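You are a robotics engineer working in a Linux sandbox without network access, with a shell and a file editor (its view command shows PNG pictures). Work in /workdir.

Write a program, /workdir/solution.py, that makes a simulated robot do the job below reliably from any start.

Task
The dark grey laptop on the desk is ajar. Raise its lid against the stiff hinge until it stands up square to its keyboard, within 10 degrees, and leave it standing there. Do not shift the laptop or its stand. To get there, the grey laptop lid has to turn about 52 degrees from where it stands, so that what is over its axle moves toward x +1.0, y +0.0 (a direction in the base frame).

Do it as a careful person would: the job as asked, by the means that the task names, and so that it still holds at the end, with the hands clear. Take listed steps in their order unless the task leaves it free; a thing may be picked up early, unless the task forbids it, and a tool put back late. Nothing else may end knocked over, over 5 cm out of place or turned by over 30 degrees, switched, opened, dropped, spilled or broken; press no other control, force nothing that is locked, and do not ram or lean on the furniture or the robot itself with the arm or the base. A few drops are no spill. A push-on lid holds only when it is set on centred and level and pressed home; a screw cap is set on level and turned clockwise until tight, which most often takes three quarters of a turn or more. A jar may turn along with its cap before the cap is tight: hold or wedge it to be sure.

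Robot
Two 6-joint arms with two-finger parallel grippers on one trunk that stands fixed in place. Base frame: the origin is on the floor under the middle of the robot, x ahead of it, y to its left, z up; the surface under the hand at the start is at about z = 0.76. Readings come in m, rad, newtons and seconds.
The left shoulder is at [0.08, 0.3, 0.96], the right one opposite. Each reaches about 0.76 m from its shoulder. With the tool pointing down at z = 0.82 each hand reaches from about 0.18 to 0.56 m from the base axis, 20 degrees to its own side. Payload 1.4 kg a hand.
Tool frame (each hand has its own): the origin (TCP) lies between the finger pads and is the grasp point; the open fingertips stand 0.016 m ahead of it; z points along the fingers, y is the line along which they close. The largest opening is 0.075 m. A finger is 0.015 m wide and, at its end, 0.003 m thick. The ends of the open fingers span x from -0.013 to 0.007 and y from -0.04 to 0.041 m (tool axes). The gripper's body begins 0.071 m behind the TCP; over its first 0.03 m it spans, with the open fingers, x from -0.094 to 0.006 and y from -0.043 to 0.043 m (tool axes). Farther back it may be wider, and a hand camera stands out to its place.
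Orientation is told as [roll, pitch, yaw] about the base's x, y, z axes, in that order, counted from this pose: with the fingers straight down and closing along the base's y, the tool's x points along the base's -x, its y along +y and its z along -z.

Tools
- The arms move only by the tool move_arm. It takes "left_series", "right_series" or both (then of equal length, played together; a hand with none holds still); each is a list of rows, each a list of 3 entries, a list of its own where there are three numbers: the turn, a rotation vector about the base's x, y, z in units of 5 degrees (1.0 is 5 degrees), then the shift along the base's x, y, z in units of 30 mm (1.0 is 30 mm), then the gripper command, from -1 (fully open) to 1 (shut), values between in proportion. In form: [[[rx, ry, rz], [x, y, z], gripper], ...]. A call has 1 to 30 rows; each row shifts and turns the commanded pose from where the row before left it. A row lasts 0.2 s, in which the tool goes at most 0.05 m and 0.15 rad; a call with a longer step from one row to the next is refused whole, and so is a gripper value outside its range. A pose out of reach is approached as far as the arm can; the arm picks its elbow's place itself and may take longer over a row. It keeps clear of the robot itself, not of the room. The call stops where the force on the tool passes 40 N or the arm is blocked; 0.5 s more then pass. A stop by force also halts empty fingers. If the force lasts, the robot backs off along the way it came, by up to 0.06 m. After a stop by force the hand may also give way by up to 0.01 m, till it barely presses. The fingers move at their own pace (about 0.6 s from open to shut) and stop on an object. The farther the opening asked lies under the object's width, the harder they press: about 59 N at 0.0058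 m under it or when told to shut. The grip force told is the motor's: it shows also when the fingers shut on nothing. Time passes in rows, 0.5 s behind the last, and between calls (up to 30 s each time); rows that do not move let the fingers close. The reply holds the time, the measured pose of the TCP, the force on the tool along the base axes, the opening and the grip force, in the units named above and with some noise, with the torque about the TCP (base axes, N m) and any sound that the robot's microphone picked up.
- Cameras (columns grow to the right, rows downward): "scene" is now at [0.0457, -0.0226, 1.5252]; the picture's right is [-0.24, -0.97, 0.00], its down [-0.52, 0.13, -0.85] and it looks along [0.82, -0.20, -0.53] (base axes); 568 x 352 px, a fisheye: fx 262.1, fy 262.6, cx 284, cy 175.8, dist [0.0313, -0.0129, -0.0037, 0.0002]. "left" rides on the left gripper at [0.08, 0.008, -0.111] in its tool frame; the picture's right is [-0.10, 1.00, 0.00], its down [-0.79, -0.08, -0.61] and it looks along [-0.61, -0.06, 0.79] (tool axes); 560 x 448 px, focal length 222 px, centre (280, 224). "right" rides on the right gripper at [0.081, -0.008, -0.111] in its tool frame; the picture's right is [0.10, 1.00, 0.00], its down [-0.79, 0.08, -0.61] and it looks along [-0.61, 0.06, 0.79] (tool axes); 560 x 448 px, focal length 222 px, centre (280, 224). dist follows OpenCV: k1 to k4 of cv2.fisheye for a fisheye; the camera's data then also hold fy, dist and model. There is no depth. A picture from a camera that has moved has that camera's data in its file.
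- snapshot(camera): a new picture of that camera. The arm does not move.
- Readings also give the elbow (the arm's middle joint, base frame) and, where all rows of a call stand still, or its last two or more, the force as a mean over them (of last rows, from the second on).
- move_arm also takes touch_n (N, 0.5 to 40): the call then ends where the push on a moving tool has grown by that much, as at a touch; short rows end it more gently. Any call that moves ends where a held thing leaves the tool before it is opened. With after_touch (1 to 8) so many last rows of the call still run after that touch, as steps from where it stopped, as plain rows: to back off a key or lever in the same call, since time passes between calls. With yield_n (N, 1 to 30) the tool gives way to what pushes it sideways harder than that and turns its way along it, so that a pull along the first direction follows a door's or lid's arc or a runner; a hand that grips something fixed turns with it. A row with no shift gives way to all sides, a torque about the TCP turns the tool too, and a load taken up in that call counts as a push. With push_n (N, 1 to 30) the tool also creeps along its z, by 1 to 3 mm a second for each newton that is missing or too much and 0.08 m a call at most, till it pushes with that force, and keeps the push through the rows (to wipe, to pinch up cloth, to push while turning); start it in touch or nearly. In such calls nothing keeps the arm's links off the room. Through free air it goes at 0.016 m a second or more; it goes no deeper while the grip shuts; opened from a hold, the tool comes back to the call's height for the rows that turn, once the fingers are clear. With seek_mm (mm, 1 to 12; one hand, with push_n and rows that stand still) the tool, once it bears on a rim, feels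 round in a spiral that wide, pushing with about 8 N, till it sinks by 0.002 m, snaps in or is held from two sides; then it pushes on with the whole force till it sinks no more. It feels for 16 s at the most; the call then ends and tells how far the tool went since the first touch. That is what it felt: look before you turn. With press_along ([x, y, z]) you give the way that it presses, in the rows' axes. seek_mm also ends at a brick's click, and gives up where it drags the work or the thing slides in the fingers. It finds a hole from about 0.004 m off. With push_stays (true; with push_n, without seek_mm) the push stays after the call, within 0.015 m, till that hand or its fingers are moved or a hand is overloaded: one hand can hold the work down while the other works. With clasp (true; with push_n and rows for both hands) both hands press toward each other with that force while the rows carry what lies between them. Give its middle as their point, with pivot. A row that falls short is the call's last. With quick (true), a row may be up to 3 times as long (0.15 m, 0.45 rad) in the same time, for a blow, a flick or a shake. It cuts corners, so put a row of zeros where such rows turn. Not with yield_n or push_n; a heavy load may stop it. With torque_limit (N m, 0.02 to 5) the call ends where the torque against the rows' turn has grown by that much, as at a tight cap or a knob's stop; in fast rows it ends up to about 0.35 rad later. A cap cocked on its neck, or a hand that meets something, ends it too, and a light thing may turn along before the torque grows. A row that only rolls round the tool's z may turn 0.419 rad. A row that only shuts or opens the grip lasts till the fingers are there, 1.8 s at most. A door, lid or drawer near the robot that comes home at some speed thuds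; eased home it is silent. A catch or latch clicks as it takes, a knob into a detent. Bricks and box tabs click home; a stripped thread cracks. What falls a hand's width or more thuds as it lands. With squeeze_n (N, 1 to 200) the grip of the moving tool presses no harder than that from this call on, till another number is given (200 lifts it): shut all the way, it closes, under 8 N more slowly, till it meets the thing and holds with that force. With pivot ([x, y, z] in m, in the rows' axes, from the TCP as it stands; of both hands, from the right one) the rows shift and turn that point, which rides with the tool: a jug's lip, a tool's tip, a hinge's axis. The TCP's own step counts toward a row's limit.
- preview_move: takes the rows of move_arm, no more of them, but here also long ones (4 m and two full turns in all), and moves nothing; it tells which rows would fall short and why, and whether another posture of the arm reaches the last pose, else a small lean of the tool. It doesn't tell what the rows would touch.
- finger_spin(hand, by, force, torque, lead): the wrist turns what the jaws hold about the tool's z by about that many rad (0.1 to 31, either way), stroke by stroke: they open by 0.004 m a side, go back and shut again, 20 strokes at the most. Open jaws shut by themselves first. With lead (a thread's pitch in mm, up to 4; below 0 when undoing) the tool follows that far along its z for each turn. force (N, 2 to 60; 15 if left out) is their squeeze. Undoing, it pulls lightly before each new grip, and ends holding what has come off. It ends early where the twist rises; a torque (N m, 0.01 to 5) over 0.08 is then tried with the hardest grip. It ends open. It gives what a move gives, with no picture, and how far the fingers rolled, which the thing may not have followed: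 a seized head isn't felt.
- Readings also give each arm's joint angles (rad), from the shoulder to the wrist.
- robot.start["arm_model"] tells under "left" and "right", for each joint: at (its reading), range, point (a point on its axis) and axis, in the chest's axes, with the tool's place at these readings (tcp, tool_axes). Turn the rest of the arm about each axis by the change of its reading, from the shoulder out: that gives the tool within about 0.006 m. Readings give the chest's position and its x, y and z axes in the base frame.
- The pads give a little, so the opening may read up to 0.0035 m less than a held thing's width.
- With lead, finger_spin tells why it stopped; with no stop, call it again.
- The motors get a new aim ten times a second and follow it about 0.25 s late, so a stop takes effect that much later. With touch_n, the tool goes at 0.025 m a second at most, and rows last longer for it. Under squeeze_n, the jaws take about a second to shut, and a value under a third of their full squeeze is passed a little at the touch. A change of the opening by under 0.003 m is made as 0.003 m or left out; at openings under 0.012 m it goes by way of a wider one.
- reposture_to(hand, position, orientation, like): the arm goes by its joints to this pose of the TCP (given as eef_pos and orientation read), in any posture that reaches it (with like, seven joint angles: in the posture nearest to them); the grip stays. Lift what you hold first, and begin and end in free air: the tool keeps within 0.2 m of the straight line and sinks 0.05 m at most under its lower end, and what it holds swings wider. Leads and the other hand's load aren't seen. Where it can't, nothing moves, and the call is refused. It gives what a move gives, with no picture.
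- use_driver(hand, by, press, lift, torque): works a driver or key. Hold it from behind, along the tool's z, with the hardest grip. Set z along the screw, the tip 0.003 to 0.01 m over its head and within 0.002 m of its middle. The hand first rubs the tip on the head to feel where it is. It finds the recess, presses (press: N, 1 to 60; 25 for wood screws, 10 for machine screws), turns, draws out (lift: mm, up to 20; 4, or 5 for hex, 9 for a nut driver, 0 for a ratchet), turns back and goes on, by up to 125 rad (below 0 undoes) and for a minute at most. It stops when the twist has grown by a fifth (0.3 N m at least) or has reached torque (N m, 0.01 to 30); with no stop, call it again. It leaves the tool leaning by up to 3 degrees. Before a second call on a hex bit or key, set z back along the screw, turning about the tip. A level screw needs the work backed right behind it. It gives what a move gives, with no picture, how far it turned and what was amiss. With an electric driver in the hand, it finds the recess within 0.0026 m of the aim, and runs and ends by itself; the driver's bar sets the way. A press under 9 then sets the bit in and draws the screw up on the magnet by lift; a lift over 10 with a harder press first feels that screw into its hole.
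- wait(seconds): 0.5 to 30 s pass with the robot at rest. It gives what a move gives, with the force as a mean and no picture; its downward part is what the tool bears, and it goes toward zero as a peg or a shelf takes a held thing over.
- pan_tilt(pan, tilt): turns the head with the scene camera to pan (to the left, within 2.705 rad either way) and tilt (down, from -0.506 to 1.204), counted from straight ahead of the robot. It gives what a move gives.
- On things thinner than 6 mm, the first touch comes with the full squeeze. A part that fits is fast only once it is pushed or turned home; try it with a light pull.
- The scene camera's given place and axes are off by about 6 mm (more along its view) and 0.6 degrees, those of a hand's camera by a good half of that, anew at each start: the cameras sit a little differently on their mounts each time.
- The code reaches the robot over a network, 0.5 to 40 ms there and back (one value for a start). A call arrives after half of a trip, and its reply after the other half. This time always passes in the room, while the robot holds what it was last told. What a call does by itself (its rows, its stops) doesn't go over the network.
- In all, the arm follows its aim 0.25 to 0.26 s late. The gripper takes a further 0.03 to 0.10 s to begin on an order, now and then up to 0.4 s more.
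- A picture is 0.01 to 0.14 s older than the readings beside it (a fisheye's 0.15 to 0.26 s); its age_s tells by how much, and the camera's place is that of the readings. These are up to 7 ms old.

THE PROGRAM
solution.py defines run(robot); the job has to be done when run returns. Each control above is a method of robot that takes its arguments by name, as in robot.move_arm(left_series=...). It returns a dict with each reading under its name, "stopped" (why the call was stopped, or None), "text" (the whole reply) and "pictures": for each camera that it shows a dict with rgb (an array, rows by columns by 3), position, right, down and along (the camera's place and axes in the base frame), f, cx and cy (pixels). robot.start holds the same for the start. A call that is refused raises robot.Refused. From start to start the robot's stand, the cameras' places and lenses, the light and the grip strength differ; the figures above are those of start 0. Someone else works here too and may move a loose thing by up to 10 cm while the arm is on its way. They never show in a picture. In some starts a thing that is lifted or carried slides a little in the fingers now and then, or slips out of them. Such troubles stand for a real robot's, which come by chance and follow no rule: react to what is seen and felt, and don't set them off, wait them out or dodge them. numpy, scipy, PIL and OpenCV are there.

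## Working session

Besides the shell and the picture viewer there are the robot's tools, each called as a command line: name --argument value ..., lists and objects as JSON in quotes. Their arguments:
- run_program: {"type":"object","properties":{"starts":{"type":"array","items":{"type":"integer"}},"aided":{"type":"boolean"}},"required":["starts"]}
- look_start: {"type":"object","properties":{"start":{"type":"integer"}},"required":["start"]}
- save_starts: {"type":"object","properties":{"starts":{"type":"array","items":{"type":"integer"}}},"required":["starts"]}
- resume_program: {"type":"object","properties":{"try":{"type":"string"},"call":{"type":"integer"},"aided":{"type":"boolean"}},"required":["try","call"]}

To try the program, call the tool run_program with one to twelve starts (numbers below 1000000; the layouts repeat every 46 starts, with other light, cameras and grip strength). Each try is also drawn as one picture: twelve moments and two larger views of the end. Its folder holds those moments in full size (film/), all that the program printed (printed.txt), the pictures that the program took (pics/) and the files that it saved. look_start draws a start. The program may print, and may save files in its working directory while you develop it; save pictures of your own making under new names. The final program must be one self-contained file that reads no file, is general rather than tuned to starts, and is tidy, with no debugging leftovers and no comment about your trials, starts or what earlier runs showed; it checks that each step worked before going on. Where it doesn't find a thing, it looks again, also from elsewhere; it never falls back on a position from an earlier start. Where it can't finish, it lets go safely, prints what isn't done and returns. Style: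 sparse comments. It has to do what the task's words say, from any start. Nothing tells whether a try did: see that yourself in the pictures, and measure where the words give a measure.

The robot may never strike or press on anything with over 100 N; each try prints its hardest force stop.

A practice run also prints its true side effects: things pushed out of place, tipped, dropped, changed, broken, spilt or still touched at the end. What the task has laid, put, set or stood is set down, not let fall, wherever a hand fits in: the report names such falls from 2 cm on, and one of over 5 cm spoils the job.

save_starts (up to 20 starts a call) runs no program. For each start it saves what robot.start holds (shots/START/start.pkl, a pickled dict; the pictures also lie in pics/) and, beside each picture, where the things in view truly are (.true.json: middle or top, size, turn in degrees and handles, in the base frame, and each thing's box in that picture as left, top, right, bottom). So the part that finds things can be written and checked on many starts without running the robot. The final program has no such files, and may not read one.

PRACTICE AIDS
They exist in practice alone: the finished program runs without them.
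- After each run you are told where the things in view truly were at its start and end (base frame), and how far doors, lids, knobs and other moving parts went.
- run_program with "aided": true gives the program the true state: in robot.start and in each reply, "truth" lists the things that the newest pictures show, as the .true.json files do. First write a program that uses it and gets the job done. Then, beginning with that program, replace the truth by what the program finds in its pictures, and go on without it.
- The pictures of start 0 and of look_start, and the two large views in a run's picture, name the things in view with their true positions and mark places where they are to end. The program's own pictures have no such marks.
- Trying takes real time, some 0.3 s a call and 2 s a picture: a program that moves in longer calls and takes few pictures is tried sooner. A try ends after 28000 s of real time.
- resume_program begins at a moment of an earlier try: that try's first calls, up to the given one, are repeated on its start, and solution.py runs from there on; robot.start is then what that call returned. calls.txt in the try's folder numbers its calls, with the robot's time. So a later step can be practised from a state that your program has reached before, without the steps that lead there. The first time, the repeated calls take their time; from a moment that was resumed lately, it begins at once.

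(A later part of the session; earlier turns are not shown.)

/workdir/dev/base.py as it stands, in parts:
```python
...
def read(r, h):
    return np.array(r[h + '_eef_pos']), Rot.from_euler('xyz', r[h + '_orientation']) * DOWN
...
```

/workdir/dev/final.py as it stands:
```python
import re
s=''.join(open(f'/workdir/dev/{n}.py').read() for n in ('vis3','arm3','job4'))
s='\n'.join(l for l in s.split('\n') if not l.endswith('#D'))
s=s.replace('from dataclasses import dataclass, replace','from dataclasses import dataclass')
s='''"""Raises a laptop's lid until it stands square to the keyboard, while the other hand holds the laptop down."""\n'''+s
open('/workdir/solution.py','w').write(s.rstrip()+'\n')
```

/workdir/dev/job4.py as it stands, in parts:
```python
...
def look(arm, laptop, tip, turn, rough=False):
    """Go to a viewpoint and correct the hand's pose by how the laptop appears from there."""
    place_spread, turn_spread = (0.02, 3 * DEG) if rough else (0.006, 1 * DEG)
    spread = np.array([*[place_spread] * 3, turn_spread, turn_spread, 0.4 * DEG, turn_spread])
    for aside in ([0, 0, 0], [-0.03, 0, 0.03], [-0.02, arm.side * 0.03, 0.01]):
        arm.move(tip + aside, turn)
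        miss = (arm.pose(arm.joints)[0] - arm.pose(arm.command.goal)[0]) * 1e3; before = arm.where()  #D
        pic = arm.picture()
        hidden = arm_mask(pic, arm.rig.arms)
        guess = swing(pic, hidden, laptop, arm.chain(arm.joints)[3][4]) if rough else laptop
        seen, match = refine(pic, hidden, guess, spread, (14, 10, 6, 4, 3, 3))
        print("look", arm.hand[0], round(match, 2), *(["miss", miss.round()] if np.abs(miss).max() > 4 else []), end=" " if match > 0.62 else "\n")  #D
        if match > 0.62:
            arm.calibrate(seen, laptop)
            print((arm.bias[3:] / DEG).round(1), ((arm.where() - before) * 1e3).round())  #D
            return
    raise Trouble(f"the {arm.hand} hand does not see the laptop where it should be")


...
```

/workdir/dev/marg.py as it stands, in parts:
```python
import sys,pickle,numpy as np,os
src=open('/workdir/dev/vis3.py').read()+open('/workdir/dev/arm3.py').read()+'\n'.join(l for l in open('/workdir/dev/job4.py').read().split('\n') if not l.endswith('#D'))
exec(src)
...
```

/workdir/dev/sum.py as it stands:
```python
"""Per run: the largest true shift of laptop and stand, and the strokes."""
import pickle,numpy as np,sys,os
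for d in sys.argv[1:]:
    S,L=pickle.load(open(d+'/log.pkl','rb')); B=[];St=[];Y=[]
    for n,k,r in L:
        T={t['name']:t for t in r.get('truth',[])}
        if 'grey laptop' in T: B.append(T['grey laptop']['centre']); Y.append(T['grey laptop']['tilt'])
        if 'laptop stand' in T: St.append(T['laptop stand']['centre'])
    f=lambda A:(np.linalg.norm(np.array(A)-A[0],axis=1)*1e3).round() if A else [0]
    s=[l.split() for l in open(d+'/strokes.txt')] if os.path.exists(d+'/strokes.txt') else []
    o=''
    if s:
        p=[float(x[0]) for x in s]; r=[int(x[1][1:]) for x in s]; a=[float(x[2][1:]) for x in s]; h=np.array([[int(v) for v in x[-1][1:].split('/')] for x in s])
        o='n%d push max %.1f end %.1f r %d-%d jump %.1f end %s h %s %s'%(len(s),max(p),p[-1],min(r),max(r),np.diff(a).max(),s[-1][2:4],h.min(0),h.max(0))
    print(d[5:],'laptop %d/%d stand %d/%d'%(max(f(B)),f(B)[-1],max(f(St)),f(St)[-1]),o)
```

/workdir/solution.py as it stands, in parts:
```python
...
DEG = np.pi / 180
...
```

run_program --starts '[106,107,108]' --aided true

```text
start 106: the program ran to its end; ended at 146 s after 82 calls; force stops 0; side effects: none; picture: runs/038_start106/film.png
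truly, at the start (base frame, m): grey laptop lid middle [0.718, -0.006, 0.898], turned to 38.0 degrees (shut 0.0, open 100.0); mouse pad middle [0.578, -0.328, 0.762], turned -98.0 degrees; computer mouse middle [0.615, -0.367, 0.781], turned -100.0 degrees; fineliner pen middle [0.666, 0.364, 0.844], turned 179.0 degrees; fineliner pen middle [0.671, 0.348, 0.841], turned -145.0 degrees; fineliner pen middle [0.671, 0.382, 0.847], turned 143.0 degrees; fineliner pen middle [0.685, 0.336, 0.85], turned -109.0 degrees; fineliner pen middle [0.686, 0.393, 0.85], turned 107.0 degrees; fineliner pen middle [0.703, 0.337, 0.841], turned -73.0 degrees; pen cup middle [0.695, 0.364, 0.807], turned -90.0 degrees; fineliner pen middle [0.719, 0.381, 0.844], turned 35.0 degrees; fineliner pen middle [0.725, 0.364, 0.847], turned -1.0 degrees; notepad middle [0.782, 0.24, 0.763], turned -96.0 degrees; grey laptop power key middle [0.792, -0.161, 0.86], slid to -0.0 (shut 0.0, open 0.002); headset middle [0.731, 0.58, 0.781], turned -80.0 degrees; round speaker middle [0.805, 0.435, 0.78], turned -90.0 degrees
truly, at the end (base frame, m): grey laptop lid middle [0.774, -0.008, 0.959], turned to 89.1 degrees (shut 0.0, open 100.0); mouse pad middle [0.578, -0.328, 0.762], turned -98.0 degrees; fineliner pen middle [0.666, 0.364, 0.844], turned 179.0 degrees; fineliner pen middle [0.671, 0.348, 0.841], turned -145.0 degrees; fineliner pen middle [0.671, 0.382, 0.847], turned 143.0 degrees; fineliner pen middle [0.685, 0.336, 0.85], turned -109.0 degrees; computer mouse middle [0.615, -0.367, 0.781], turned -100.0 degrees; fineliner pen middle [0.686, 0.393, 0.85], turned 107.0 degrees; fineliner pen middle [0.703, 0.337, 0.841], turned -73.0 degrees; fineliner pen middle [0.704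, 0.391, 0.841], turned 71.0 degrees; fineliner pen middle [0.719, 0.346, 0.85], turned -37.0 degrees; fineliner pen middle [0.719, 0.381, 0.844], turned 35.0 degrees; fineliner pen middle [0.725, 0.364, 0.847], turned -1.0 degrees; pen cup middle [0.695, 0.364, 0.807], turned -90.0 degrees; notepad middle [0.782, 0.24, 0.763], turned -96.0 degrees; headset middle [0.731, 0.58, 0.781], turned -80.0 degrees
truly, parts that move: grey laptop lid turns from 0 (shut) to 100 (open) degrees: 38 at the start, 37.5 to 89.1 on the way, 89.1 at the end; grey laptop power key slides from 0 (shut) to 2 (open) mm: -0 at the start, -0 to -0 on the way, -0 at the end
scene [ 0.813 -0.019  0.865] [-1.6 22.6 38.  -0.1] 0.91
injected (0.07, 0.0)
look l 0.68 [ 6.8 -1.5  4.9] [53. -6.  4.]
look r 0.82 [ 1.5 -1.2 -0.2] [ 67. -17.  -6.]
look l 0.72 [ 6.5 -1.6  3.6] [ 5.  5. -2.]
hold [-20.   0.  11.] Letting go: the holding fingers are not seated on the laptop.
scene [ 0.813 -0.02   0.864] [-1.7 22.4 37.5 -0.2] 0.89
look l 0.85 [ 1.  -0.3  3.9] [-7. -8. -5.]
look r 0.81 [ 1.5 -1.1 -0.2] [ -3. -17.  -6.]
look l 0.9 [ 1.1 -0.5  4.1] [ 0.  1. -1.]
hold [-15.   2.   3.] [-1. -1.  4.] [-1. -2.  3.] [ 2. -2.  2.] 
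look r 0.94 [ 1.4 -1.3 -0.4] [ 0. -0. -2.]
touch 184 37.3
scene [ 0.814 -0.02   0.862] [-2.  22.1 88.1 -0.3] 0.89
Done: the lid stands at 88 degrees.

start 107: the program ran to its end; ended at 101 s after 58 calls; force stops 0; side effects: none; picture: runs/038_start107/film.png
truly, at the start (base frame, m): grey laptop lid middle [0.718, 0.044, 0.898], turned to 38.0 degrees (shut 0.0, open 100.0); mouse pad middle [0.578, -0.278, 0.762], turned -98.0 degrees; computer mouse middle [0.615, -0.317, 0.781], turned -100.0 degrees; fineliner pen middle [0.671, 0.398, 0.841], turned -145.0 degrees; fineliner pen middle [0.685, 0.386, 0.85], turned -109.0 degrees; fineliner pen middle [0.686, 0.443, 0.85], turned 107.0 degrees; pen cup middle [0.695, 0.414, 0.807], turned -90.0 degrees; notepad middle [0.782, 0.29, 0.763], turned -96.0 degrees; grey laptop middle [0.738, 0.043, 0.827], turned -92.0 degrees; laptop stand middle [0.728, 0.044, 0.809], turned -92.0 degrees
truly, at the end (base frame, m): grey laptop lid middle [0.775, 0.042, 0.96], turned to 90.3 degrees (shut 0.0, open 100.0); mouse pad middle [0.578, -0.278, 0.762], turned -98.0 degrees; computer mouse middle [0.615, -0.317, 0.781], turned -100.0 degrees; fineliner pen middle [0.666, 0.414, 0.844], turned 179.0 degrees; fineliner pen middle [0.671, 0.398, 0.841], turned -145.0 degrees; fineliner pen middle [0.671, 0.432, 0.847], turned 143.0 degrees; fineliner pen middle [0.685, 0.386, 0.85], turned -109.0 degrees; fineliner pen middle [0.686, 0.443, 0.85], turned 107.0 degrees; fineliner pen middle [0.703, 0.387, 0.841], turned -73.0 degrees; fineliner pen middle [0.719, 0.396, 0.85], turned -37.0 degrees; fineliner pen middle [0.704, 0.441, 0.841], turned 71.0 degrees; pen cup middle [0.695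, 0.414, 0.807], turned -90.0 degrees; fineliner pen middle [0.725, 0.414, 0.847], turned -1.0 degrees; fineliner pen middle [0.719, 0.431, 0.844], turned 35.0 degrees; cat figurine middle [0.43, -0.635, 1.242], turned -160.0 degrees; notepad middle [0.782, 0.29, 0.763], turned -96.0 degrees
truly, parts that move: grey laptop lid turns from 0 (shut) to 100 (open) degrees: 38 at the start, 37.6 to 90.3 on the way, 90.3 at the end; grey laptop power key slides from 0 (shut) to 2 (open) mm: -0 at the start, -0 to -0 on the way, -0 at the end
scene [0.817 0.034 0.855] [-2.8 22.3 37.6  0.1] 0.91
injected (0.03, -0.03)
look l 0.89 [-2.8 -0.9  1.6] [ 28. -34.   1.]
look r 0.81 [-4.7  0.1  3. ] [ 18. -32.   8.]
look r 0.98 [-4.7  0.7  2.9] [ 2.  1. -5.]
hold [-14.  -2.   1.] [-1. -1.  1.] [-1. -1.  2.] [ 1. -1.  1.] 
look l 0.91 [-3.2 -0.7  2.2] [ 1. -2. -3.]
touch 182 37.2
scene [0.819 0.034 0.851] [-2.8 22.1 89.2  0.2] 0.82
Done: the lid stands at 89 degrees.

start 108: the program ran to its end; ended at 122 s after 74 calls; force stops 0; side effects: none; picture: runs/038_start108/film.png
truly, at the start (base frame, m): grey laptop lid middle [0.718, -0.056, 0.898], turned to 38.0 degrees (shut 0.0, open 100.0); mouse pad middle [0.578, -0.378, 0.762], turned -98.0 degrees; computer mouse middle [0.615, -0.417, 0.781], turned -100.0 degrees; fineliner pen middle [0.666, 0.314, 0.844], turned 179.0 degrees; fineliner pen middle [0.671, 0.298, 0.841], turned -145.0 degrees; fineliner pen middle [0.671, 0.332, 0.847], turned 143.0 degrees; fineliner pen middle [0.685, 0.286, 0.85], turned -109.0 degrees; fineliner pen middle [0.686, 0.343, 0.85], turned 107.0 degrees; fineliner pen middle [0.703, 0.287, 0.841], turned -73.0 degrees; pen cup middle [0.695, 0.314, 0.807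], turned -90.0 degrees; fineliner pen middle [0.704, 0.341, 0.841], turned 71.0 degrees; fineliner pen middle [0.719, 0.331, 0.844], turned 35.0 degrees; fineliner pen middle [0.725, 0.314, 0.847], turned -1.0 degrees; headset middle [0.731, 0.53, 0.781], turned -80.0 degrees; notepad middle [0.782, 0.19, 0.763], turned -96.0 degrees; grey laptop middle [0.738, -0.057, 0.827], turned -92.0 degrees
truly, at the end (base frame, m): grey laptop lid middle [0.774, -0.057, 0.959], turned to 89.1 degrees (shut 0.0, open 100.0); fineliner pen middle [0.666, 0.314, 0.844], turned 179.0 degrees; mouse pad middle [0.578, -0.378, 0.762], turned -98.0 degrees; fineliner pen middle [0.671, 0.332, 0.847], turned 143.0 degrees; fineliner pen middle [0.671, 0.298, 0.841], turned -145.0 degrees; fineliner pen middle [0.685, 0.286, 0.85], turned -109.0 degrees; fineliner pen middle [0.686, 0.343, 0.85], turned 107.0 degrees; computer mouse middle [0.615, -0.417, 0.781], turned -100.0 degrees; fineliner pen middle [0.703, 0.287, 0.841], turned -73.0 degrees; fineliner pen middle [0.704, 0.341, 0.841], turned 71.0 degrees; fineliner pen middle [0.719, 0.296, 0.85], turned -37.0 degrees; fineliner pen middle [0.719, 0.331, 0.844], turned 35.0 degrees; fineliner pen middle [0.725, 0.314, 0.847], turned -1.0 degrees; pen cup middle [0.695, 0.314, 0.807], turned -90.0 degrees; headset middle [0.731, 0.53, 0.781], turned -80.0 degrees; grey laptop middle [0.738, -0.056, 0.827], turned -92.0 degrees
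truly, parts that move: grey laptop lid turns from 0 (shut) to 100 (open) degrees: 38 at the start, 37.6 to 89.1 on the way, 89.1 at the end
scene [ 0.821 -0.056  0.859] [-2.  22.5 37.8  0.2] 0.9
injected (0.04, 0.09)
look l 0.48
look l 0.56
look l 0.39
Letting go: the left hand does not see the laptop where it should be.
scene [0.829 0.035 0.855] [-2.  22.5 37.8  0.2] 0.39
scene [ 0.822 -0.056  0.859] [-2.  22.5 37.8  0.2] 0.9
look l 0.82 [ 2.7 -1.1 -2.2] [  3.  10. -18.]
look r 0.79 [ 0.1 -1.5  2.1] [-1. -1. -7.]
look l 0.9 [ 2.7 -1.  -2. ] [ 3.  2. -1.]
hold [-17.   2.   3.] [-1. -0.  2.] [-0. -1.  2.] [ 1.  0. -1.] 
look r 0.97 [ 0.1 -1.6  1.6] [ 0.  0. -2.]
touch 182 36.4
scene [ 0.824 -0.056  0.855] [-2.  22.4 88.2  0.2] 0.9
Done: the lid stands at 88 degrees.
```

```bash
cd /workdir && python dev/sum.py runs/038*; for d in runs/02[5-9]_* runs/03[0-3]_* runs/036*; do echo -n "${d#runs/}: "; grep -E "^look" $d/printed.txt | awk '{printf "%s ", $3}'; echo -n " | "; grep -E "^scene" $d/printed.txt | awk '{printf "%s ", $NF}'; echo; done
```

```text
038_start106 laptop 1/1 stand 0/0 n33 push max 14.1 end 11.3 r 182-184 jump 3.1 end ['a87.3', '89.1'] h [-1 -2  1] [3 0 3]
038_start107 laptop 1/1 stand 0/0 n27 push max 8.8 end 6.0 r 179-183 jump 3.0 end ['a88.6', '90.2'] h [-1 -2  1] [ 4 -1  4]
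038_start108 laptop 1/1 stand 0/0 n29 push max 11.7 end 8.3 r 179-184 jump 3.5 end ['a86.0', '89.1'] h [-1 -1 -1] [3 1 1]
025_start3: [ [ [ [  | 0.87 
026_start10: 0.82 0.77 0.89 0.85  | 0.88 0.97 
026_start2: 0.76 0.8 0.88 0.91  | 0.77 0.85 
026_start6: 0.85 0.78 0.95 0.75  | 0.76 0.82 
027_start11: 0.8 0.81 0.98 0.8  | 0.91 0.83 
027_start12: 0.9 0.76 0.98 0.75  | 0.93 0.88 
027_start13: 0.84 0.77 0.92 0.84  | 0.91 0.95 
027_start14: 0.82 0.79 0.84 0.84  | 0.88 0.89 
027_start15: 0.84 0.45 0.91 0.97 0.83  | 0.92 0.91 
027_start6: 0.86 0.78 0.96 0.77 0.9 0.9 0.93 0.83 0.49 0.93 0.91 0.95 0.9 0.89 0.92 0.81  | 0.88 0.93 0.92 0.92 0.95 
028_start15:  | 
029_start6:  | 
030_start6:  | 
031_start13: 0.83 0.77 0.9 0.84  | 0.89 0.88 
031_start15: 0.84 0.8 0.96 0.79  | 0.93 0.87 
031_start2: 0.81 0.8 0.92 0.9  | 0.89 0.85 
031_start6: 0.85 0.78 0.95 0.76  | 0.89 0.92 
032_start6:  | 
033_start16: 0.78 0.91 0.77  | 0.92 
033_start17: 0.8 0.84 0.89  | 0.89 
033_start18: 0.79 0.97 0.81  | 0.91 
033_start19: 0.8 0.9 0.88  | 0.89 
033_start20: 0.78 0.9 0.89  | 0.92 
033_start21: 0.79 0.99 0.74  | 0.93 
033_start22: 0.77 0.89 0.87  | 0.89 
033_start23: 0.79 0.89 0.87  | 0.91 
033_start24: 0.8 0.98 0.79  | 0.91 
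033_start25: 0.78 0.84 0.91  | 0.88 
033_start26: 0.79 0.92 0.91  | 0.91 
033_start27: 0.79 0.98 0.56 0.64  | 0.9 
036_start100: 0.82 0.82 0.86 0.95  | 0.89 0.94 
036_start101: 0.83 0.81 0.95 0.92 0.83 0.8 0.95 0.92  | 0.92 0.93 0.93 
036_start102: 0.85 0.77 0.9 0.88  | 0.9 0.87 
036_start103: 0.82 0.8 0.93 0.94  | 0.91 0.93 
036_start104: 0.8 0.83 0.99 0.91  | 0.93 0.93 
036_start105: 0.81 0.81 0.9 0.96  | 0.9 0.9 
036_start106: 0.86 0.83 0.91 0.94  | 0.91 0.87 
036_start107: 0.88 0.81 0.98 0.93  | 0.91 0.91 
036_start108: 0.81 0.8 0.89 0.98  | 0.89 0.85 
036_start109: 0.8 0.83 0.92 0.95  | 0.92 0.87 
036_start110: 0.87 0.79 0.98 0.91  | 0.9 0.87 
036_start111: 0.78 0.82 0.91 0.93  | 0.9 0.95 
```

```bash
cd /workdir && python - <<'E'
p='dev/job4.py'; s=open(p).read()
s=s.replace('''    place_spread, turn_spread = (0.02, 3 * DEG) if rough else (0.006, 1 * DEG)
''','''    place_spread, turn_spread, needed = (0.02, 3 * DEG, 0.62) if rough else (0.006, 1 * DEG, 0.75)
''')
s=s.replace('match > 0.62','match > needed')
open(p,'w').write(s)
E
python dev/final.py && python -c "import solution" && grep -n "needed\|#D\|truth\|open(" solution.py; grep -n "#" solution.py; md5sum solution.py
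```

```text
434:    place_spread, turn_spread, needed = (0.02, 3 * DEG, 0.62) if rough else (0.006, 1 * DEG, 0.75)
442:        if match > needed:
15:# The laptop's shape, as (along, across, normal) extents measured from the middle of its hinge.
24:# A shut finger's outline as the hand's camera sees it, in tool axes.
198:# Joint springs (N m/rad) and dry friction (N m), shoulder to wrist.
206:# Joint angles to be reached, those aimed at to get there, the fingertip's force and the friction torques.
407:# The lid runs a little ahead of the middle of the fingertips that push it.
949c283dbc298d6c5eb2c3e2a1db8a1d  solution.py
```

run_program --starts '[212,1337,2604,4051,7788,9120,15033,28471,50266,73905,314159,862240]'

```text
start 212: the program ran to its end; ended at 122 s after 64 calls; force stops 0; side effects: none; picture: runs/039_start212/film.png
truly, at the start (base frame, m): grey laptop lid middle [0.718, -0.056, 0.898], turned to 38.0 degrees (shut 0.0, open 100.0); mouse pad middle [0.578, -0.378, 0.762], turned -98.0 degrees; computer mouse middle [0.615, -0.417, 0.781], turned -100.0 degrees; fineliner pen middle [0.666, 0.314, 0.844], turned 179.0 degrees; fineliner pen middle [0.671, 0.298, 0.841], turned -145.0 degrees; fineliner pen middle [0.671, 0.332, 0.847], turned 143.0 degrees; fineliner pen middle [0.685, 0.286, 0.85], turned -109.0 degrees; fineliner pen middle [0.686, 0.343, 0.85], turned 107.0 degrees; fineliner pen middle [0.703, 0.287, 0.841], turned -73.0 degrees; pen cup middle [0.695, 0.314, 0.807], turned -90.0 degrees; fineliner pen middle [0.704, 0.341, 0.841], turned 71.0 degrees; fineliner pen middle [0.719, 0.331, 0.844], turned 35.0 degrees; fineliner pen middle [0.725, 0.314, 0.847], turned -1.0 degrees; headset middle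 [0.731, 0.53, 0.781], turned -80.0 degrees; notepad middle [0.782, 0.19, 0.763], turned -96.0 degrees; grey laptop middle [0.738, -0.057, 0.827], turned -92.0 degrees
truly, at the end (base frame, m): grey laptop lid middle [0.771, -0.057, 0.959], turned to 87.9 degrees (shut 0.0, open 100.0); fineliner pen middle [0.666, 0.314, 0.844], turned 179.0 degrees; mouse pad middle [0.578, -0.378, 0.762], turned -98.0 degrees; fineliner pen middle [0.671, 0.332, 0.847], turned 143.0 degrees; fineliner pen middle [0.671, 0.298, 0.841], turned -145.0 degrees; fineliner pen middle [0.685, 0.286, 0.85], turned -109.0 degrees; fineliner pen middle [0.686, 0.343, 0.85], turned 107.0 degrees; computer mouse middle [0.615, -0.417, 0.781], turned -100.0 degrees; fineliner pen middle [0.703, 0.287, 0.841], turned -73.0 degrees; fineliner pen middle [0.704, 0.341, 0.841], turned 71.0 degrees; fineliner pen middle [0.719, 0.296, 0.85], turned -37.0 degrees; fineliner pen middle [0.719, 0.331, 0.844], turned 35.0 degrees; fineliner pen middle [0.725, 0.314, 0.847], turned -1.0 degrees; pen cup middle [0.695, 0.314, 0.807], turned -90.0 degrees; headset middle [0.731, 0.53, 0.781], turned -80.0 degrees; grey laptop middle [0.737, -0.056, 0.827], turned -91.0 degrees
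truly, parts that move: grey laptop lid turns from 0 (shut) to 100 (open) degrees: 38 at the start, 37.6 to 87.9 on the way, 87.9 at the end
Done: the lid stands at 87 degrees.

start 1337: the program ran to its end; ended at 123 s after 64 calls; force stops 0; side effects: none; picture: runs/039_start1337/film.png
truly, at the start (base frame, m): grey laptop lid middle [0.718, 0.044, 0.898], turned to 38.0 degrees (shut 0.0, open 100.0); mouse pad middle [0.578, -0.278, 0.762], turned -98.0 degrees; computer mouse middle [0.615, -0.317, 0.781], turned -100.0 degrees; fineliner pen middle [0.671, 0.398, 0.841], turned -145.0 degrees; fineliner pen middle [0.666, 0.414, 0.844], turned 179.0 degrees; fineliner pen middle [0.685, 0.386, 0.85], turned -109.0 degrees; fineliner pen middle [0.671, 0.432, 0.847], turned 143.0 degrees; fineliner pen middle [0.686, 0.443, 0.85], turned 107.0 degrees; pen cup middle [0.695, 0.414, 0.807], turned -90.0 degrees; fineliner pen middle [0.719, 0.396, 0.85], turned -37.0 degrees; fineliner pen middle [0.704, 0.441, 0.841], turned 71.0 degrees; fineliner pen middle [0.725, 0.414, 0.847], turned -1.0 degrees; fineliner pen middle [0.719, 0.431, 0.844], turned 35.0 degrees; notepad middle [0.782, 0.29, 0.763], turned -96.0 degrees; grey laptop middle [0.738, 0.043, 0.827], turned -92.0 degrees; laptop stand middle [0.728, 0.044, 0.809], turned -92.0 degrees
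truly, at the end (base frame, m): grey laptop lid middle [0.776, 0.042, 0.961], turned to 90.9 degrees (shut 0.0, open 100.0); mouse pad middle [0.578, -0.278, 0.762], turned -98.0 degrees; computer mouse middle [0.615, -0.317, 0.781], turned -100.0 degrees; fineliner pen middle [0.671, 0.398, 0.841], turned -145.0 degrees; fineliner pen middle [0.666, 0.414, 0.844], turned 179.0 degrees; fineliner pen middle [0.685, 0.386, 0.85], turned -109.0 degrees; fineliner pen middle [0.671, 0.432, 0.847], turned 143.0 degrees; fineliner pen middle [0.703, 0.387, 0.841], turned -73.0 degrees; fineliner pen middle [0.686, 0.443, 0.85], turned 107.0 degrees; fineliner pen middle [0.719, 0.396, 0.85], turned -37.0 degrees; fineliner pen middle [0.704, 0.441, 0.841], turned 71.0 degrees; fineliner pen middle [0.725, 0.414, 0.847], turned -1.0 degrees; pen cup middle [0.695, 0.414, 0.807], turned -90.0 degrees; fineliner pen middle [0.719, 0.431, 0.844], turned 35.0 degrees; notepad middle [0.782, 0.29, 0.763], turned -96.0 degrees; cat figurine middle [0.43, -0.635, 1.242], turned -160.0 degrees
truly, parts that move: grey laptop lid turns from 0 (shut) to 100 (open) degrees: 38 at the start, 37.6 to 90.9 on the way, 90.9 at the end; grey laptop power key slides from 0 (shut) to 2 (open) mm: -0 at the start, -0 to -0 on the way, -0 at the end
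Done: the lid stands at 90 degrees.

start 2604: the program ran to its end; ended at 112 s after 62 calls; force stops 0; side effects: none; picture: runs/039_start2604/film.png
truly, at the start (base frame, m): grey laptop lid middle [0.718, -0.056, 0.898], turned to 38.0 degrees (shut 0.0, open 100.0); mouse pad middle [0.578, -0.378, 0.762], turned -98.0 degrees; fineliner pen middle [0.666, 0.314, 0.844], turned 179.0 degrees; fineliner pen middle [0.671, 0.298, 0.841], turned -145.0 degrees; fineliner pen middle [0.671, 0.332, 0.847], turned 143.0 degrees; fineliner pen middle [0.685, 0.286, 0.85], turned -109.0 degrees; fineliner pen middle [0.703, 0.287, 0.841], turned -73.0 degrees; pen cup middle [0.695, 0.314, 0.807], turned -90.0 degrees; fineliner pen middle [0.719, 0.331, 0.844], turned 35.0 degrees; fineliner pen middle [0.725, 0.314, 0.847], turned -1.0 degrees; headset middle [0.731, 0.53, 0.781], turned -80.0 degrees; notepad middle [0.782, 0.19, 0.763], turned -96.0 degrees; grey laptop middle [0.738, -0.057, 0.827], turned -92.0 degrees; laptop stand middle [0.728, -0.056, 0.809], turned -92.0 degrees; round speaker middle [0.805, 0.385, 0.78], turned -90.0 degrees; network plug middle [0.821, -0.187, 0.883], turned -92.0 degrees
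truly, at the end (base frame, m): grey laptop lid middle [0.775, -0.058, 0.96], turned to 89.7 degrees (shut 0.0, open 100.0); fineliner pen middle [0.666, 0.314, 0.844], turned 179.0 degrees; mouse pad middle [0.578, -0.378, 0.762], turned -98.0 degrees; fineliner pen middle [0.671, 0.332, 0.847], turned 143.0 degrees; fineliner pen middle [0.671, 0.298, 0.841], turned -145.0 degrees; fineliner pen middle [0.685, 0.286, 0.85], turned -109.0 degrees; fineliner pen middle [0.686, 0.343, 0.85], turned 107.0 degrees; computer mouse middle [0.615, -0.417, 0.781], turned -100.0 degrees; fineliner pen middle [0.703, 0.287, 0.841], turned -73.0 degrees; fineliner pen middle [0.704, 0.341, 0.841], turned 71.0 degrees; fineliner pen middle [0.719, 0.296, 0.85], turned -37.0 degrees; fineliner pen middle [0.719, 0.331, 0.844], turned 35.0 degrees; fineliner pen middle [0.725, 0.314, 0.847], turned -1.0 degrees; pen cup middle [0.695, 0.314, 0.807], turned -90.0 degrees; headset middle [0.731, 0.53, 0.781], turned -80.0 degrees; grey laptop middle [0.739, -0.057, 0.827], turned -92.0 degrees
truly, parts that move: grey laptop lid turns from 0 (shut) to 100 (open) degrees: 38 at the start, 37.6 to 89.7 on the way, 89.7 at the end
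Done: the lid stands at 89 degrees.

start 4051: the program ran to its end; ended at 99 s after 57 calls; force stops 0; side effects: none; picture: runs/039_start4051/film.png
truly, at the start (base frame, m): grey laptop lid middle [0.718, 0.044, 0.898], turned to 38.0 degrees (shut 0.0, open 100.0); mouse pad middle [0.578, -0.278, 0.762], turned -98.0 degrees; computer mouse middle [0.615, -0.317, 0.781], turned -100.0 degrees; fineliner pen middle [0.671, 0.398, 0.841], turned -145.0 degrees; fineliner pen middle [0.666, 0.414, 0.844], turned 179.0 degrees; fineliner pen middle [0.685, 0.386, 0.85], turned -109.0 degrees; fineliner pen middle [0.671, 0.432, 0.847], turned 143.0 degrees; fineliner pen middle [0.686, 0.443, 0.85], turned 107.0 degrees; pen cup middle [0.695, 0.414, 0.807], turned -90.0 degrees; fineliner pen middle [0.719, 0.396, 0.85], turned -37.0 degrees; fineliner pen middle [0.704, 0.441, 0.841], turned 71.0 degrees; fineliner pen middle [0.725, 0.414, 0.847], turned -1.0 degrees; fineliner pen middle [0.719, 0.431, 0.844], turned 35.0 degrees; notepad middle [0.782, 0.29, 0.763], turned -96.0 degrees; grey laptop middle [0.738, 0.043, 0.827], turned -92.0 degrees; laptop stand middle [0.728, 0.044, 0.809], turned -92.0 degrees
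truly, at the end (base frame, m): grey laptop lid middle [0.775, 0.042, 0.96], turned to 90.4 degrees (shut 0.0, open 100.0); mouse pad middle [0.578, -0.278, 0.762], turned -98.0 degrees; computer mouse middle [0.615, -0.317, 0.781], turned -100.0 degrees; fineliner pen middle [0.671, 0.398, 0.841], turned -145.0 degrees; fineliner pen middle [0.666, 0.414, 0.844], turned 179.0 degrees; fineliner pen middle [0.685, 0.386, 0.85], turned -109.0 degrees; fineliner pen middle [0.703, 0.387, 0.841], turned -73.0 degrees; fineliner pen middle [0.686, 0.443, 0.85], turned 107.0 degrees; fineliner pen middle [0.719, 0.396, 0.85], turned -37.0 degrees; fineliner pen middle [0.704, 0.441, 0.841], turned 71.0 degrees; fineliner pen middle [0.725, 0.414, 0.847], turned -1.0 degrees; pen cup middle [0.695, 0.414, 0.807], turned -90.0 degrees; fineliner pen middle [0.719, 0.431, 0.844], turned 35.0 degrees; notepad middle [0.782, 0.29, 0.763], turned -96.0 degrees; cat figurine middle [0.43, -0.635, 1.242], turned -160.0 degrees; lighthouse figurine middle [0.512, -0.635, 1.247], turned -160.0 degrees
truly, parts that move: grey laptop lid turns from 0 (shut) to 100 (open) degrees: 38 at the start, 37.6 to 90.4 on the way, 90.4 at the end; grey laptop power key slides from 0 (shut) to 2 (open) mm: -0 at the start, -0 to -0 on the way, -0 at the end
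Done: the lid stands at 90 degrees.

start 7788: the program ran to its end; ended at 98 s after 58 calls; force stops 0; side effects: none; picture: runs/039_start7788/film.png
truly, at the start (base frame, m): grey laptop lid middle [0.718, -0.006, 0.898], turned to 38.0 degrees (shut 0.0, open 100.0); mouse pad middle [0.578, -0.328, 0.762], turned -98.0 degrees; computer mouse middle [0.615, -0.367, 0.781], turned -100.0 degrees; fineliner pen middle [0.666, 0.364, 0.844], turned 179.0 degrees; fineliner pen middle [0.671, 0.348, 0.841], turned -145.0 degrees; fineliner pen middle [0.685, 0.336, 0.85], turned -109.0 degrees; fineliner pen middle [0.686, 0.393, 0.85], turned 107.0 degrees; fineliner pen middle [0.703, 0.337, 0.841], turned -73.0 degrees; pen cup middle [0.695, 0.364, 0.807], turned -90.0 degrees; fineliner pen middle [0.719, 0.381, 0.844], turned 35.0 degrees; fineliner pen middle [0.725, 0.364, 0.847], turned -1.0 degrees; notepad middle [0.782, 0.24, 0.763], turned -96.0 degrees; headset middle [0.731, 0.58, 0.781], turned -80.0 degrees; round speaker middle [0.805, 0.435, 0.78], turned -90.0 degrees
truly, at the end (base frame, m): grey laptop lid middle [0.774, -0.008, 0.96], turned to 89.7 degrees (shut 0.0, open 100.0); mouse pad middle [0.578, -0.328, 0.762], turned -98.0 degrees; computer mouse middle [0.615, -0.367, 0.781], turned -100.0 degrees; fineliner pen middle [0.666, 0.364, 0.844], turned 179.0 degrees; fineliner pen middle [0.671, 0.348, 0.841], turned -145.0 degrees; fineliner pen middle [0.685, 0.336, 0.85], turned -109.0 degrees; fineliner pen middle [0.671, 0.382, 0.847], turned 143.0 degrees; fineliner pen middle [0.686, 0.393, 0.85], turned 107.0 degrees; fineliner pen middle [0.703, 0.337, 0.841], turned -73.0 degrees; fineliner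 pen middle [0.719, 0.346, 0.85], turned -37.0 degrees; fineliner pen middle [0.704, 0.391, 0.841], turned 71.0 degrees; fineliner pen middle [0.725, 0.364, 0.847], turned -1.0 degrees; pen cup middle [0.695, 0.364, 0.807], turned -90.0 degrees; fineliner pen middle [0.719, 0.381, 0.844], turned 35.0 degrees; notepad middle [0.782, 0.24, 0.763], turned -96.0 degrees; headset middle [0.731, 0.58, 0.781], turned -80.0 degrees
truly, parts that move: grey laptop lid turns from 0 (shut) to 100 (open) degrees: 38 at the start, 37.6 to 89.7 on the way, 89.7 at the end
Done: the lid stands at 89 degrees.

start 9120: the program ran to its end; ended at 105 s after 60 calls; force stops 0; side effects: none; picture: runs/039_start9120/film.png
truly, at the start (base frame, m): grey laptop lid middle [0.718, 0.044, 0.898], turned to 38.0 degrees (shut 0.0, open 100.0); mouse pad middle [0.578, -0.278, 0.762], turned -98.0 degrees; computer mouse middle [0.615, -0.317, 0.781], turned -100.0 degrees; fineliner pen middle [0.666, 0.414, 0.844], turned 179.0 degrees; fineliner pen middle [0.671, 0.432, 0.847], turned 143.0 degrees; fineliner pen middle [0.686, 0.443, 0.85], turned 107.0 degrees; pen cup middle [0.695, 0.414, 0.807], turned -90.0 degrees; fineliner pen middle [0.719, 0.396, 0.85], turned -37.0 degrees; fineliner pen middle [0.704, 0.441, 0.841], turned 71.0 degrees; fineliner pen middle [0.725, 0.414, 0.847], turned -1.0 degrees; fineliner pen middle [0.719, 0.431, 0.844], turned 35.0 degrees; notepad middle [0.782, 0.29, 0.763], turned -96.0 degrees; grey laptop middle [0.738, 0.043, 0.827], turned -92.0 degrees; laptop stand middle [0.728, 0.044, 0.809], turned -92.0 degrees; grey laptop power key middle [0.792, -0.111, 0.86], slid to -0.0 (shut 0.0, open 0.002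); laptop charging plug middle [0.831, 0.188, 0.882], turned -92.0 degrees
truly, at the end (base frame, m): grey laptop lid middle [0.775, 0.042, 0.96], turned to 90.0 degrees (shut 0.0, open 100.0); mouse pad middle [0.578, -0.278, 0.762], turned -98.0 degrees; computer mouse middle [0.615, -0.317, 0.781], turned -100.0 degrees; fineliner pen middle [0.671, 0.398, 0.841], turned -145.0 degrees; fineliner pen middle [0.666, 0.414, 0.844], turned 179.0 degrees; fineliner pen middle [0.685, 0.386, 0.85], turned -109.0 degrees; fineliner pen middle [0.671, 0.432, 0.847], turned 143.0 degrees; fineliner pen middle [0.703, 0.387, 0.841], turned -73.0 degrees; fineliner pen middle [0.686, 0.443, 0.85], turned 107.0 degrees; fineliner pen middle [0.719, 0.396, 0.85], turned -37.0 degrees; fineliner pen middle [0.704, 0.441, 0.841], turned 71.0 degrees; pen cup middle [0.695, 0.414, 0.807], turned -90.0 degrees; fineliner pen middle [0.725, 0.414, 0.847], turned -1.0 degrees; fineliner pen middle [0.719, 0.431, 0.844], turned 35.0 degrees; notepad middle [0.782, 0.29, 0.763], turned -96.0 degrees; grey laptop middle [0.738, 0.043, 0.827], turned -92.0 degrees
truly, parts that move: grey laptop lid turns from 0 (shut) to 100 (open) degrees: 38 at the start, 37.6 to 90 on the way, 90 at the end; grey laptop power key slides from 0 (shut) to 2 (open) mm: -0 at the start, -0 to -0 on the way, -0 at the end
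Done: the lid stands at 89 degrees.

start 15033: the program ran to its end; ended at 111 s after 62 calls; force stops 0; side effects: none; picture: runs/039_start15033/film.png
truly, at the start (base frame, m): grey laptop lid middle [0.718, -0.006, 0.898], turned to 38.0 degrees (shut 0.0, open 100.0); mouse pad middle [0.578, -0.328, 0.762], turned -98.0 degrees; computer mouse middle [0.615, -0.367, 0.781], turned -100.0 degrees; fineliner pen middle [0.671, 0.348, 0.841], turned -145.0 degrees; fineliner pen middle [0.671, 0.382, 0.847], turned 143.0 degrees; fineliner pen middle [0.685, 0.336, 0.85], turned -109.0 degrees; fineliner pen middle [0.686, 0.393, 0.85], turned 107.0 degrees; fineliner pen middle [0.703, 0.337, 0.841], turned -73.0 degrees; pen cup middle [0.695, 0.364, 0.807], turned -90.0 degrees; fineliner pen middle [0.725, 0.364, 0.847], turned -1.0 degrees; notepad middle [0.782, 0.24, 0.763], turned -96.0 degrees; headset middle [0.731, 0.58, 0.781], turned -80.0 degrees; round speaker middle [0.805, 0.435, 0.78], turned -90.0 degrees
truly, at the end (base frame, m): grey laptop lid middle [0.776, -0.008, 0.96], turned to 90.5 degrees (shut 0.0, open 100.0); mouse pad middle [0.578, -0.328, 0.762], turned -98.0 degrees; computer mouse middle [0.615, -0.367, 0.781], turned -100.0 degrees; fineliner pen middle [0.666, 0.364, 0.844], turned 179.0 degrees; fineliner pen middle [0.671, 0.348, 0.841], turned -145.0 degrees; fineliner pen middle [0.685, 0.336, 0.85], turned -109.0 degrees; fineliner pen middle [0.671, 0.382, 0.847], turned 143.0 degrees; fineliner pen middle [0.686, 0.393, 0.85], turned 107.0 degrees; fineliner pen middle [0.703, 0.337, 0.841], turned -73.0 degrees; fineliner pen middle [0.719, 0.346, 0.85], turned -37.0 degrees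; fineliner pen middle [0.704, 0.391, 0.841], turned 71.0 degrees; fineliner pen middle [0.725, 0.364, 0.847], turned -1.0 degrees; fineliner pen middle [0.719, 0.381, 0.844], turned 35.0 degrees; pen cup middle [0.695, 0.364, 0.807], turned -90.0 degrees; notepad middle [0.782, 0.24, 0.763], turned -96.0 degrees; headset middle [0.731, 0.58, 0.781], turned -80.0 degrees
truly, parts that move: grey laptop lid turns from 0 (shut) to 100 (open) degrees: 38 at the start, 37.6 to 90.5 on the way, 90.5 at the end
Done: the lid stands at 90 degrees.

start 28471: the program ran to its end; ended at 116 s after 63 calls; force stops 0; side effects: none; picture: runs/039_start28471/film.png
truly, at the start (base frame, m): grey laptop lid middle [0.718, -0.006, 0.898], turned to 38.0 degrees (shut 0.0, open 100.0); mouse pad middle [0.578, -0.328, 0.762], turned -98.0 degrees; computer mouse middle [0.615, -0.367, 0.781], turned -100.0 degrees; fineliner pen middle [0.671, 0.348, 0.841], turned -145.0 degrees; fineliner pen middle [0.671, 0.382, 0.847], turned 143.0 degrees; fineliner pen middle [0.685, 0.336, 0.85], turned -109.0 degrees; fineliner pen middle [0.686, 0.393, 0.85], turned 107.0 degrees; pen cup middle [0.695, 0.364, 0.807], turned -90.0 degrees; fineliner pen middle [0.725, 0.364, 0.847], turned -1.0 degrees; notepad middle [0.782, 0.24, 0.763], turned -96.0 degrees; headset middle [0.731, 0.58, 0.781], turned -80.0 degrees; round speaker middle [0.805, 0.435, 0.78], turned -90.0 degrees
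truly, at the end (base frame, m): grey laptop lid middle [0.777, -0.007, 0.961], turned to 90.9 degrees (shut 0.0, open 100.0); mouse pad middle [0.578, -0.328, 0.762], turned -98.0 degrees; fineliner pen middle [0.666, 0.364, 0.844], turned 179.0 degrees; fineliner pen middle [0.671, 0.348, 0.841], turned -145.0 degrees; fineliner pen middle [0.685, 0.336, 0.85], turned -109.0 degrees; fineliner pen middle [0.671, 0.382, 0.847], turned 143.0 degrees; computer mouse middle [0.615, -0.367, 0.781], turned -100.0 degrees; fineliner pen middle [0.686, 0.393, 0.85], turned 107.0 degrees; fineliner pen middle [0.703, 0.337, 0.841], turned -73.0 degrees; fineliner pen middle [0.719, 0.346, 0.85], turned -37.0 degrees; fineliner pen middle [0.704, 0.391, 0.841], turned 71.0 degrees; fineliner pen middle [0.725, 0.364, 0.847], turned -1.0 degrees; fineliner pen middle [0.719, 0.381, 0.844], turned 35.0 degrees; pen cup middle [0.695, 0.364, 0.807], turned -90.0 degrees; notepad middle [0.782, 0.24, 0.763], turned -96.0 degrees; headset middle [0.731, 0.58, 0.781], turned -80.0 degrees
truly, parts that move: grey laptop lid turns from 0 (shut) to 100 (open) degrees: 38 at the start, 37.6 to 90.9 on the way, 90.9 at the end; grey laptop power key slides from 0 (shut) to 2 (open) mm: -0 at the start, -0 to -0 on the way, -0 at the end
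Done: the lid stands at 90 degrees.

start 50266: the program ran to its end; ended at 106 s after 62 calls; force stops 0; side effects: none; picture: runs/039_start50266/film.png
truly, at the start (base frame, m): grey laptop lid middle [0.718, -0.006, 0.898], turned to 38.0 degrees (shut 0.0, open 100.0); mouse pad middle [0.578, -0.328, 0.762], turned -98.0 degrees; computer mouse middle [0.615, -0.367, 0.781], turned -100.0 degrees; fineliner pen middle [0.666, 0.364, 0.844], turned 179.0 degrees; fineliner pen middle [0.671, 0.348, 0.841], turned -145.0 degrees; fineliner pen middle [0.685, 0.336, 0.85], turned -109.0 degrees; fineliner pen middle [0.686, 0.393, 0.85], turned 107.0 degrees; fineliner pen middle [0.703, 0.337, 0.841], turned -73.0 degrees; pen cup middle [0.695, 0.364, 0.807], turned -90.0 degrees; fineliner pen middle [0.719, 0.381, 0.844], turned 35.0 degrees; fineliner pen middle [0.725, 0.364, 0.847], turned -1.0 degrees; notepad middle [0.782, 0.24, 0.763], turned -96.0 degrees; headset middle [0.731, 0.58, 0.781], turned -80.0 degrees; round speaker middle [0.805, 0.435, 0.78], turned -90.0 degrees
truly, at the end (base frame, m): grey laptop lid middle [0.771, -0.008, 0.958], turned to 87.4 degrees (shut 0.0, open 100.0); mouse pad middle [0.578, -0.328, 0.762], turned -98.0 degrees; computer mouse middle [0.615, -0.367, 0.781], turned -100.0 degrees; fineliner pen middle [0.666, 0.364, 0.844], turned 179.0 degrees; fineliner pen middle [0.671, 0.348, 0.841], turned -145.0 degrees; fineliner pen middle [0.685, 0.336, 0.85], turned -109.0 degrees; fineliner pen middle [0.671, 0.382, 0.847], turned 143.0 degrees; fineliner pen middle [0.686, 0.393, 0.85], turned 107.0 degrees; fineliner pen middle [0.703, 0.337, 0.841], turned -73.0 degrees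; fineliner pen middle [0.719, 0.346, 0.85], turned -37.0 degrees; fineliner pen middle [0.704, 0.391, 0.841], turned 71.0 degrees; fineliner pen middle [0.725, 0.364, 0.847], turned -1.0 degrees; pen cup middle [0.695, 0.364, 0.807], turned -90.0 degrees; fineliner pen middle [0.719, 0.381, 0.844], turned 35.0 degrees; notepad middle [0.782, 0.24, 0.763], turned -96.0 degrees; headset middle [0.731, 0.58, 0.781], turned -80.0 degrees
truly, parts that move: grey laptop lid turns from 0 (shut) to 100 (open) degrees: 38 at the start, 37.6 to 87.4 on the way, 87.4 at the end
Done: the lid stands at 87 degrees.

start 73905: the program ran to its end; ended at 115 s after 62 calls; force stops 0; side effects: none; picture: runs/039_start73905/film.png
truly, at the start (base frame, m): grey laptop lid middle [0.718, -0.006, 0.898], turned to 38.0 degrees (shut 0.0, open 100.0); mouse pad middle [0.578, -0.328, 0.762], turned -98.0 degrees; computer mouse middle [0.615, -0.367, 0.781], turned -100.0 degrees; fineliner pen middle [0.666, 0.364, 0.844], turned 179.0 degrees; fineliner pen middle [0.671, 0.348, 0.841], turned -145.0 degrees; fineliner pen middle [0.671, 0.382, 0.847], turned 143.0 degrees; fineliner pen middle [0.685, 0.336, 0.85], turned -109.0 degrees; fineliner pen middle [0.686, 0.393, 0.85], turned 107.0 degrees; fineliner pen middle [0.703, 0.337, 0.841], turned -73.0 degrees; pen cup middle [0.695, 0.364, 0.807], turned -90.0 degrees; fineliner pen middle [0.719, 0.381, 0.844], turned 35.0 degrees; fineliner pen middle [0.725, 0.364, 0.847], turned -1.0 degrees; notepad middle [0.782, 0.24, 0.763], turned -96.0 degrees; headset middle [0.731, 0.58, 0.781], turned -80.0 degrees; round speaker middle [0.805, 0.435, 0.78], turned -90.0 degrees
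truly, at the end (base frame, m): grey laptop lid middle [0.773, -0.008, 0.959], turned to 88.6 degrees (shut 0.0, open 100.0); mouse pad middle [0.578, -0.328, 0.762], turned -98.0 degrees; fineliner pen middle [0.666, 0.364, 0.844], turned 179.0 degrees; computer mouse middle [0.615, -0.367, 0.781], turned -100.0 degrees; fineliner pen middle [0.671, 0.348, 0.841], turned -145.0 degrees; fineliner pen middle [0.685, 0.336, 0.85], turned -109.0 degrees; fineliner pen middle [0.671, 0.382, 0.847], turned 143.0 degrees; fineliner pen middle [0.686, 0.393, 0.85], turned 107.0 degrees; fineliner pen middle [0.703, 0.337, 0.841], turned -73.0 degrees; fineliner pen middle [0.719, 0.346, 0.85], turned -37.0 degrees; fineliner pen middle [0.704, 0.391, 0.841], turned 71.0 degrees; pen cup middle [0.695, 0.364, 0.807], turned -90.0 degrees; fineliner pen middle [0.725, 0.364, 0.847], turned -1.0 degrees; fineliner pen middle [0.719, 0.381, 0.844], turned 35.0 degrees; notepad middle [0.782, 0.24, 0.763], turned -96.0 degrees; headset middle [0.731, 0.58, 0.781], turned -80.0 degrees
truly, parts that move: grey laptop lid turns from 0 (shut) to 100 (open) degrees: 38 at the start, 37.6 to 88.6 on the way, 88.6 at the end; grey laptop power key slides from 0 (shut) to 2 (open) mm: -0 at the start, -0 to -0 on the way, -0 at the end
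Done: the lid stands at 88 degrees.

start 314159: the program ran to its end; ended at 114 s after 63 calls; force stops 0; side effects: none; picture: runs/039_start314159/film.png
truly, at the start (base frame, m): grey laptop lid middle [0.718, -0.056, 0.898], turned to 38.0 degrees (shut 0.0, open 100.0); mouse pad middle [0.578, -0.378, 0.762], turned -98.0 degrees; computer mouse middle [0.615, -0.417, 0.781], turned -100.0 degrees; fineliner pen middle [0.666, 0.314, 0.844], turned 179.0 degrees; fineliner pen middle [0.671, 0.298, 0.841], turned -145.0 degrees; fineliner pen middle [0.671, 0.332, 0.847], turned 143.0 degrees; fineliner pen middle [0.685, 0.286, 0.85], turned -109.0 degrees; pen cup middle [0.695, 0.314, 0.807], turned -90.0 degrees; fineliner pen middle [0.719, 0.331, 0.844], turned 35.0 degrees; fineliner pen middle [0.725, 0.314, 0.847], turned -1.0 degrees; headset middle [0.731, 0.53, 0.781], turned -80.0 degrees; grey laptop power key middle [0.792, -0.211, 0.86], slid to -0.0 (shut 0.0, open 0.002); notepad middle [0.782, 0.19, 0.763], turned -96.0 degrees; grey laptop middle [0.738, -0.057, 0.827], turned -92.0 degrees; laptop stand middle [0.728, -0.056, 0.809], turned -92.0 degrees; round speaker middle [0.805, 0.385, 0.78], turned -90.0 degrees
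truly, at the end (base frame, m): grey laptop lid middle [0.776, -0.058, 0.96], turned to 90.6 degrees (shut 0.0, open 100.0); fineliner pen middle [0.666, 0.314, 0.844], turned 179.0 degrees; fineliner pen middle [0.671, 0.332, 0.847], turned 143.0 degrees; mouse pad middle [0.578, -0.378, 0.762], turned -98.0 degrees; fineliner pen middle [0.671, 0.298, 0.841], turned -145.0 degrees; fineliner pen middle [0.685, 0.286, 0.85], turned -109.0 degrees; fineliner pen middle [0.686, 0.343, 0.85], turned 107.0 degrees; computer mouse middle [0.615, -0.417, 0.781], turned -100.0 degrees; fineliner pen middle [0.703, 0.287, 0.841], turned -73.0 degrees; fineliner pen middle [0.704, 0.341, 0.841], turned 71.0 degrees; fineliner pen middle [0.719, 0.296, 0.85], turned -37.0 degrees; fineliner pen middle [0.719, 0.331, 0.844], turned 35.0 degrees; fineliner pen middle [0.725, 0.314, 0.847], turned -1.0 degrees; pen cup middle [0.695, 0.314, 0.807], turned -90.0 degrees; headset middle [0.731, 0.53, 0.781], turned -80.0 degrees; grey laptop middle [0.739, -0.057, 0.827], turned -92.0 degrees
truly, parts that move: grey laptop lid turns from 0 (shut) to 100 (open) degrees: 38 at the start, 37.6 to 90.6 on the way, 90.6 at the end; grey laptop power key slides from 0 (shut) to 2 (open) mm: -0 at the start, -0 to -0 on the way, -0 at the end
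Done: the lid stands at 90 degrees.

start 862240: the program ran to its end; ended at 105 s after 60 calls; force stops 0; side effects: none; picture: runs/039_start862240/film.png
truly, at the start (base frame, m): grey laptop lid middle [0.718, -0.056, 0.898], turned to 38.0 degrees (shut 0.0, open 100.0); mouse pad middle [0.578, -0.378, 0.762], turned -98.0 degrees; fineliner pen middle [0.666, 0.314, 0.844], turned 179.0 degrees; fineliner pen middle [0.671, 0.298, 0.841], turned -145.0 degrees; fineliner pen middle [0.671, 0.332, 0.847], turned 143.0 degrees; fineliner pen middle [0.685, 0.286, 0.85], turned -109.0 degrees; fineliner pen middle [0.686, 0.343, 0.85], turned 107.0 degrees; fineliner pen middle [0.703, 0.287, 0.841], turned -73.0 degrees; pen cup middle [0.695, 0.314, 0.807], turned -90.0 degrees; fineliner pen middle [0.704, 0.341, 0.841], turned 71.0 degrees; fineliner pen middle [0.719, 0.331, 0.844], turned 35.0 degrees; fineliner pen middle [0.725, 0.314, 0.847], turned -1.0 degrees; headset middle [0.731, 0.53, 0.781], turned -80.0 degrees; notepad middle [0.782, 0.19, 0.763], turned -96.0 degrees; grey laptop middle [0.738, -0.057, 0.827], turned -92.0 degrees; laptop stand middle [0.728, -0.056, 0.809], turned -92.0 degrees
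truly, at the end (base frame, m): grey laptop lid middle [0.772, -0.058, 0.959], turned to 88.2 degrees (shut 0.0, open 100.0); mouse pad middle [0.578, -0.378, 0.762], turned -98.0 degrees; fineliner pen middle [0.666, 0.314, 0.844], turned 179.0 degrees; fineliner pen middle [0.671, 0.332, 0.847], turned 143.0 degrees; fineliner pen middle [0.671, 0.298, 0.841], turned -145.0 degrees; fineliner pen middle [0.685, 0.286, 0.85], turned -109.0 degrees; fineliner pen middle [0.686, 0.343, 0.85], turned 107.0 degrees; computer mouse middle [0.615, -0.417, 0.781], turned -100.0 degrees; fineliner pen middle [0.703, 0.287, 0.841], turned -73.0 degrees; fineliner pen middle [0.704, 0.341, 0.841], turned 71.0 degrees; fineliner pen middle [0.719, 0.296, 0.85], turned -37.0 degrees; fineliner pen middle [0.719, 0.331, 0.844], turned 35.0 degrees; pen cup middle [0.695, 0.314, 0.807], turned -90.0 degrees; fineliner pen middle [0.725, 0.314, 0.847], turned -1.0 degrees; headset middle [0.731, 0.53, 0.781], turned -80.0 degrees; grey laptop middle [0.738, -0.056, 0.827], turned -92.0 degrees
truly, parts that move: grey laptop lid turns from 0 (shut) to 100 (open) degrees: 38 at the start, 37.6 to 88.2 on the way, 88.2 at the end
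Done: the lid stands at 87 degrees.
```

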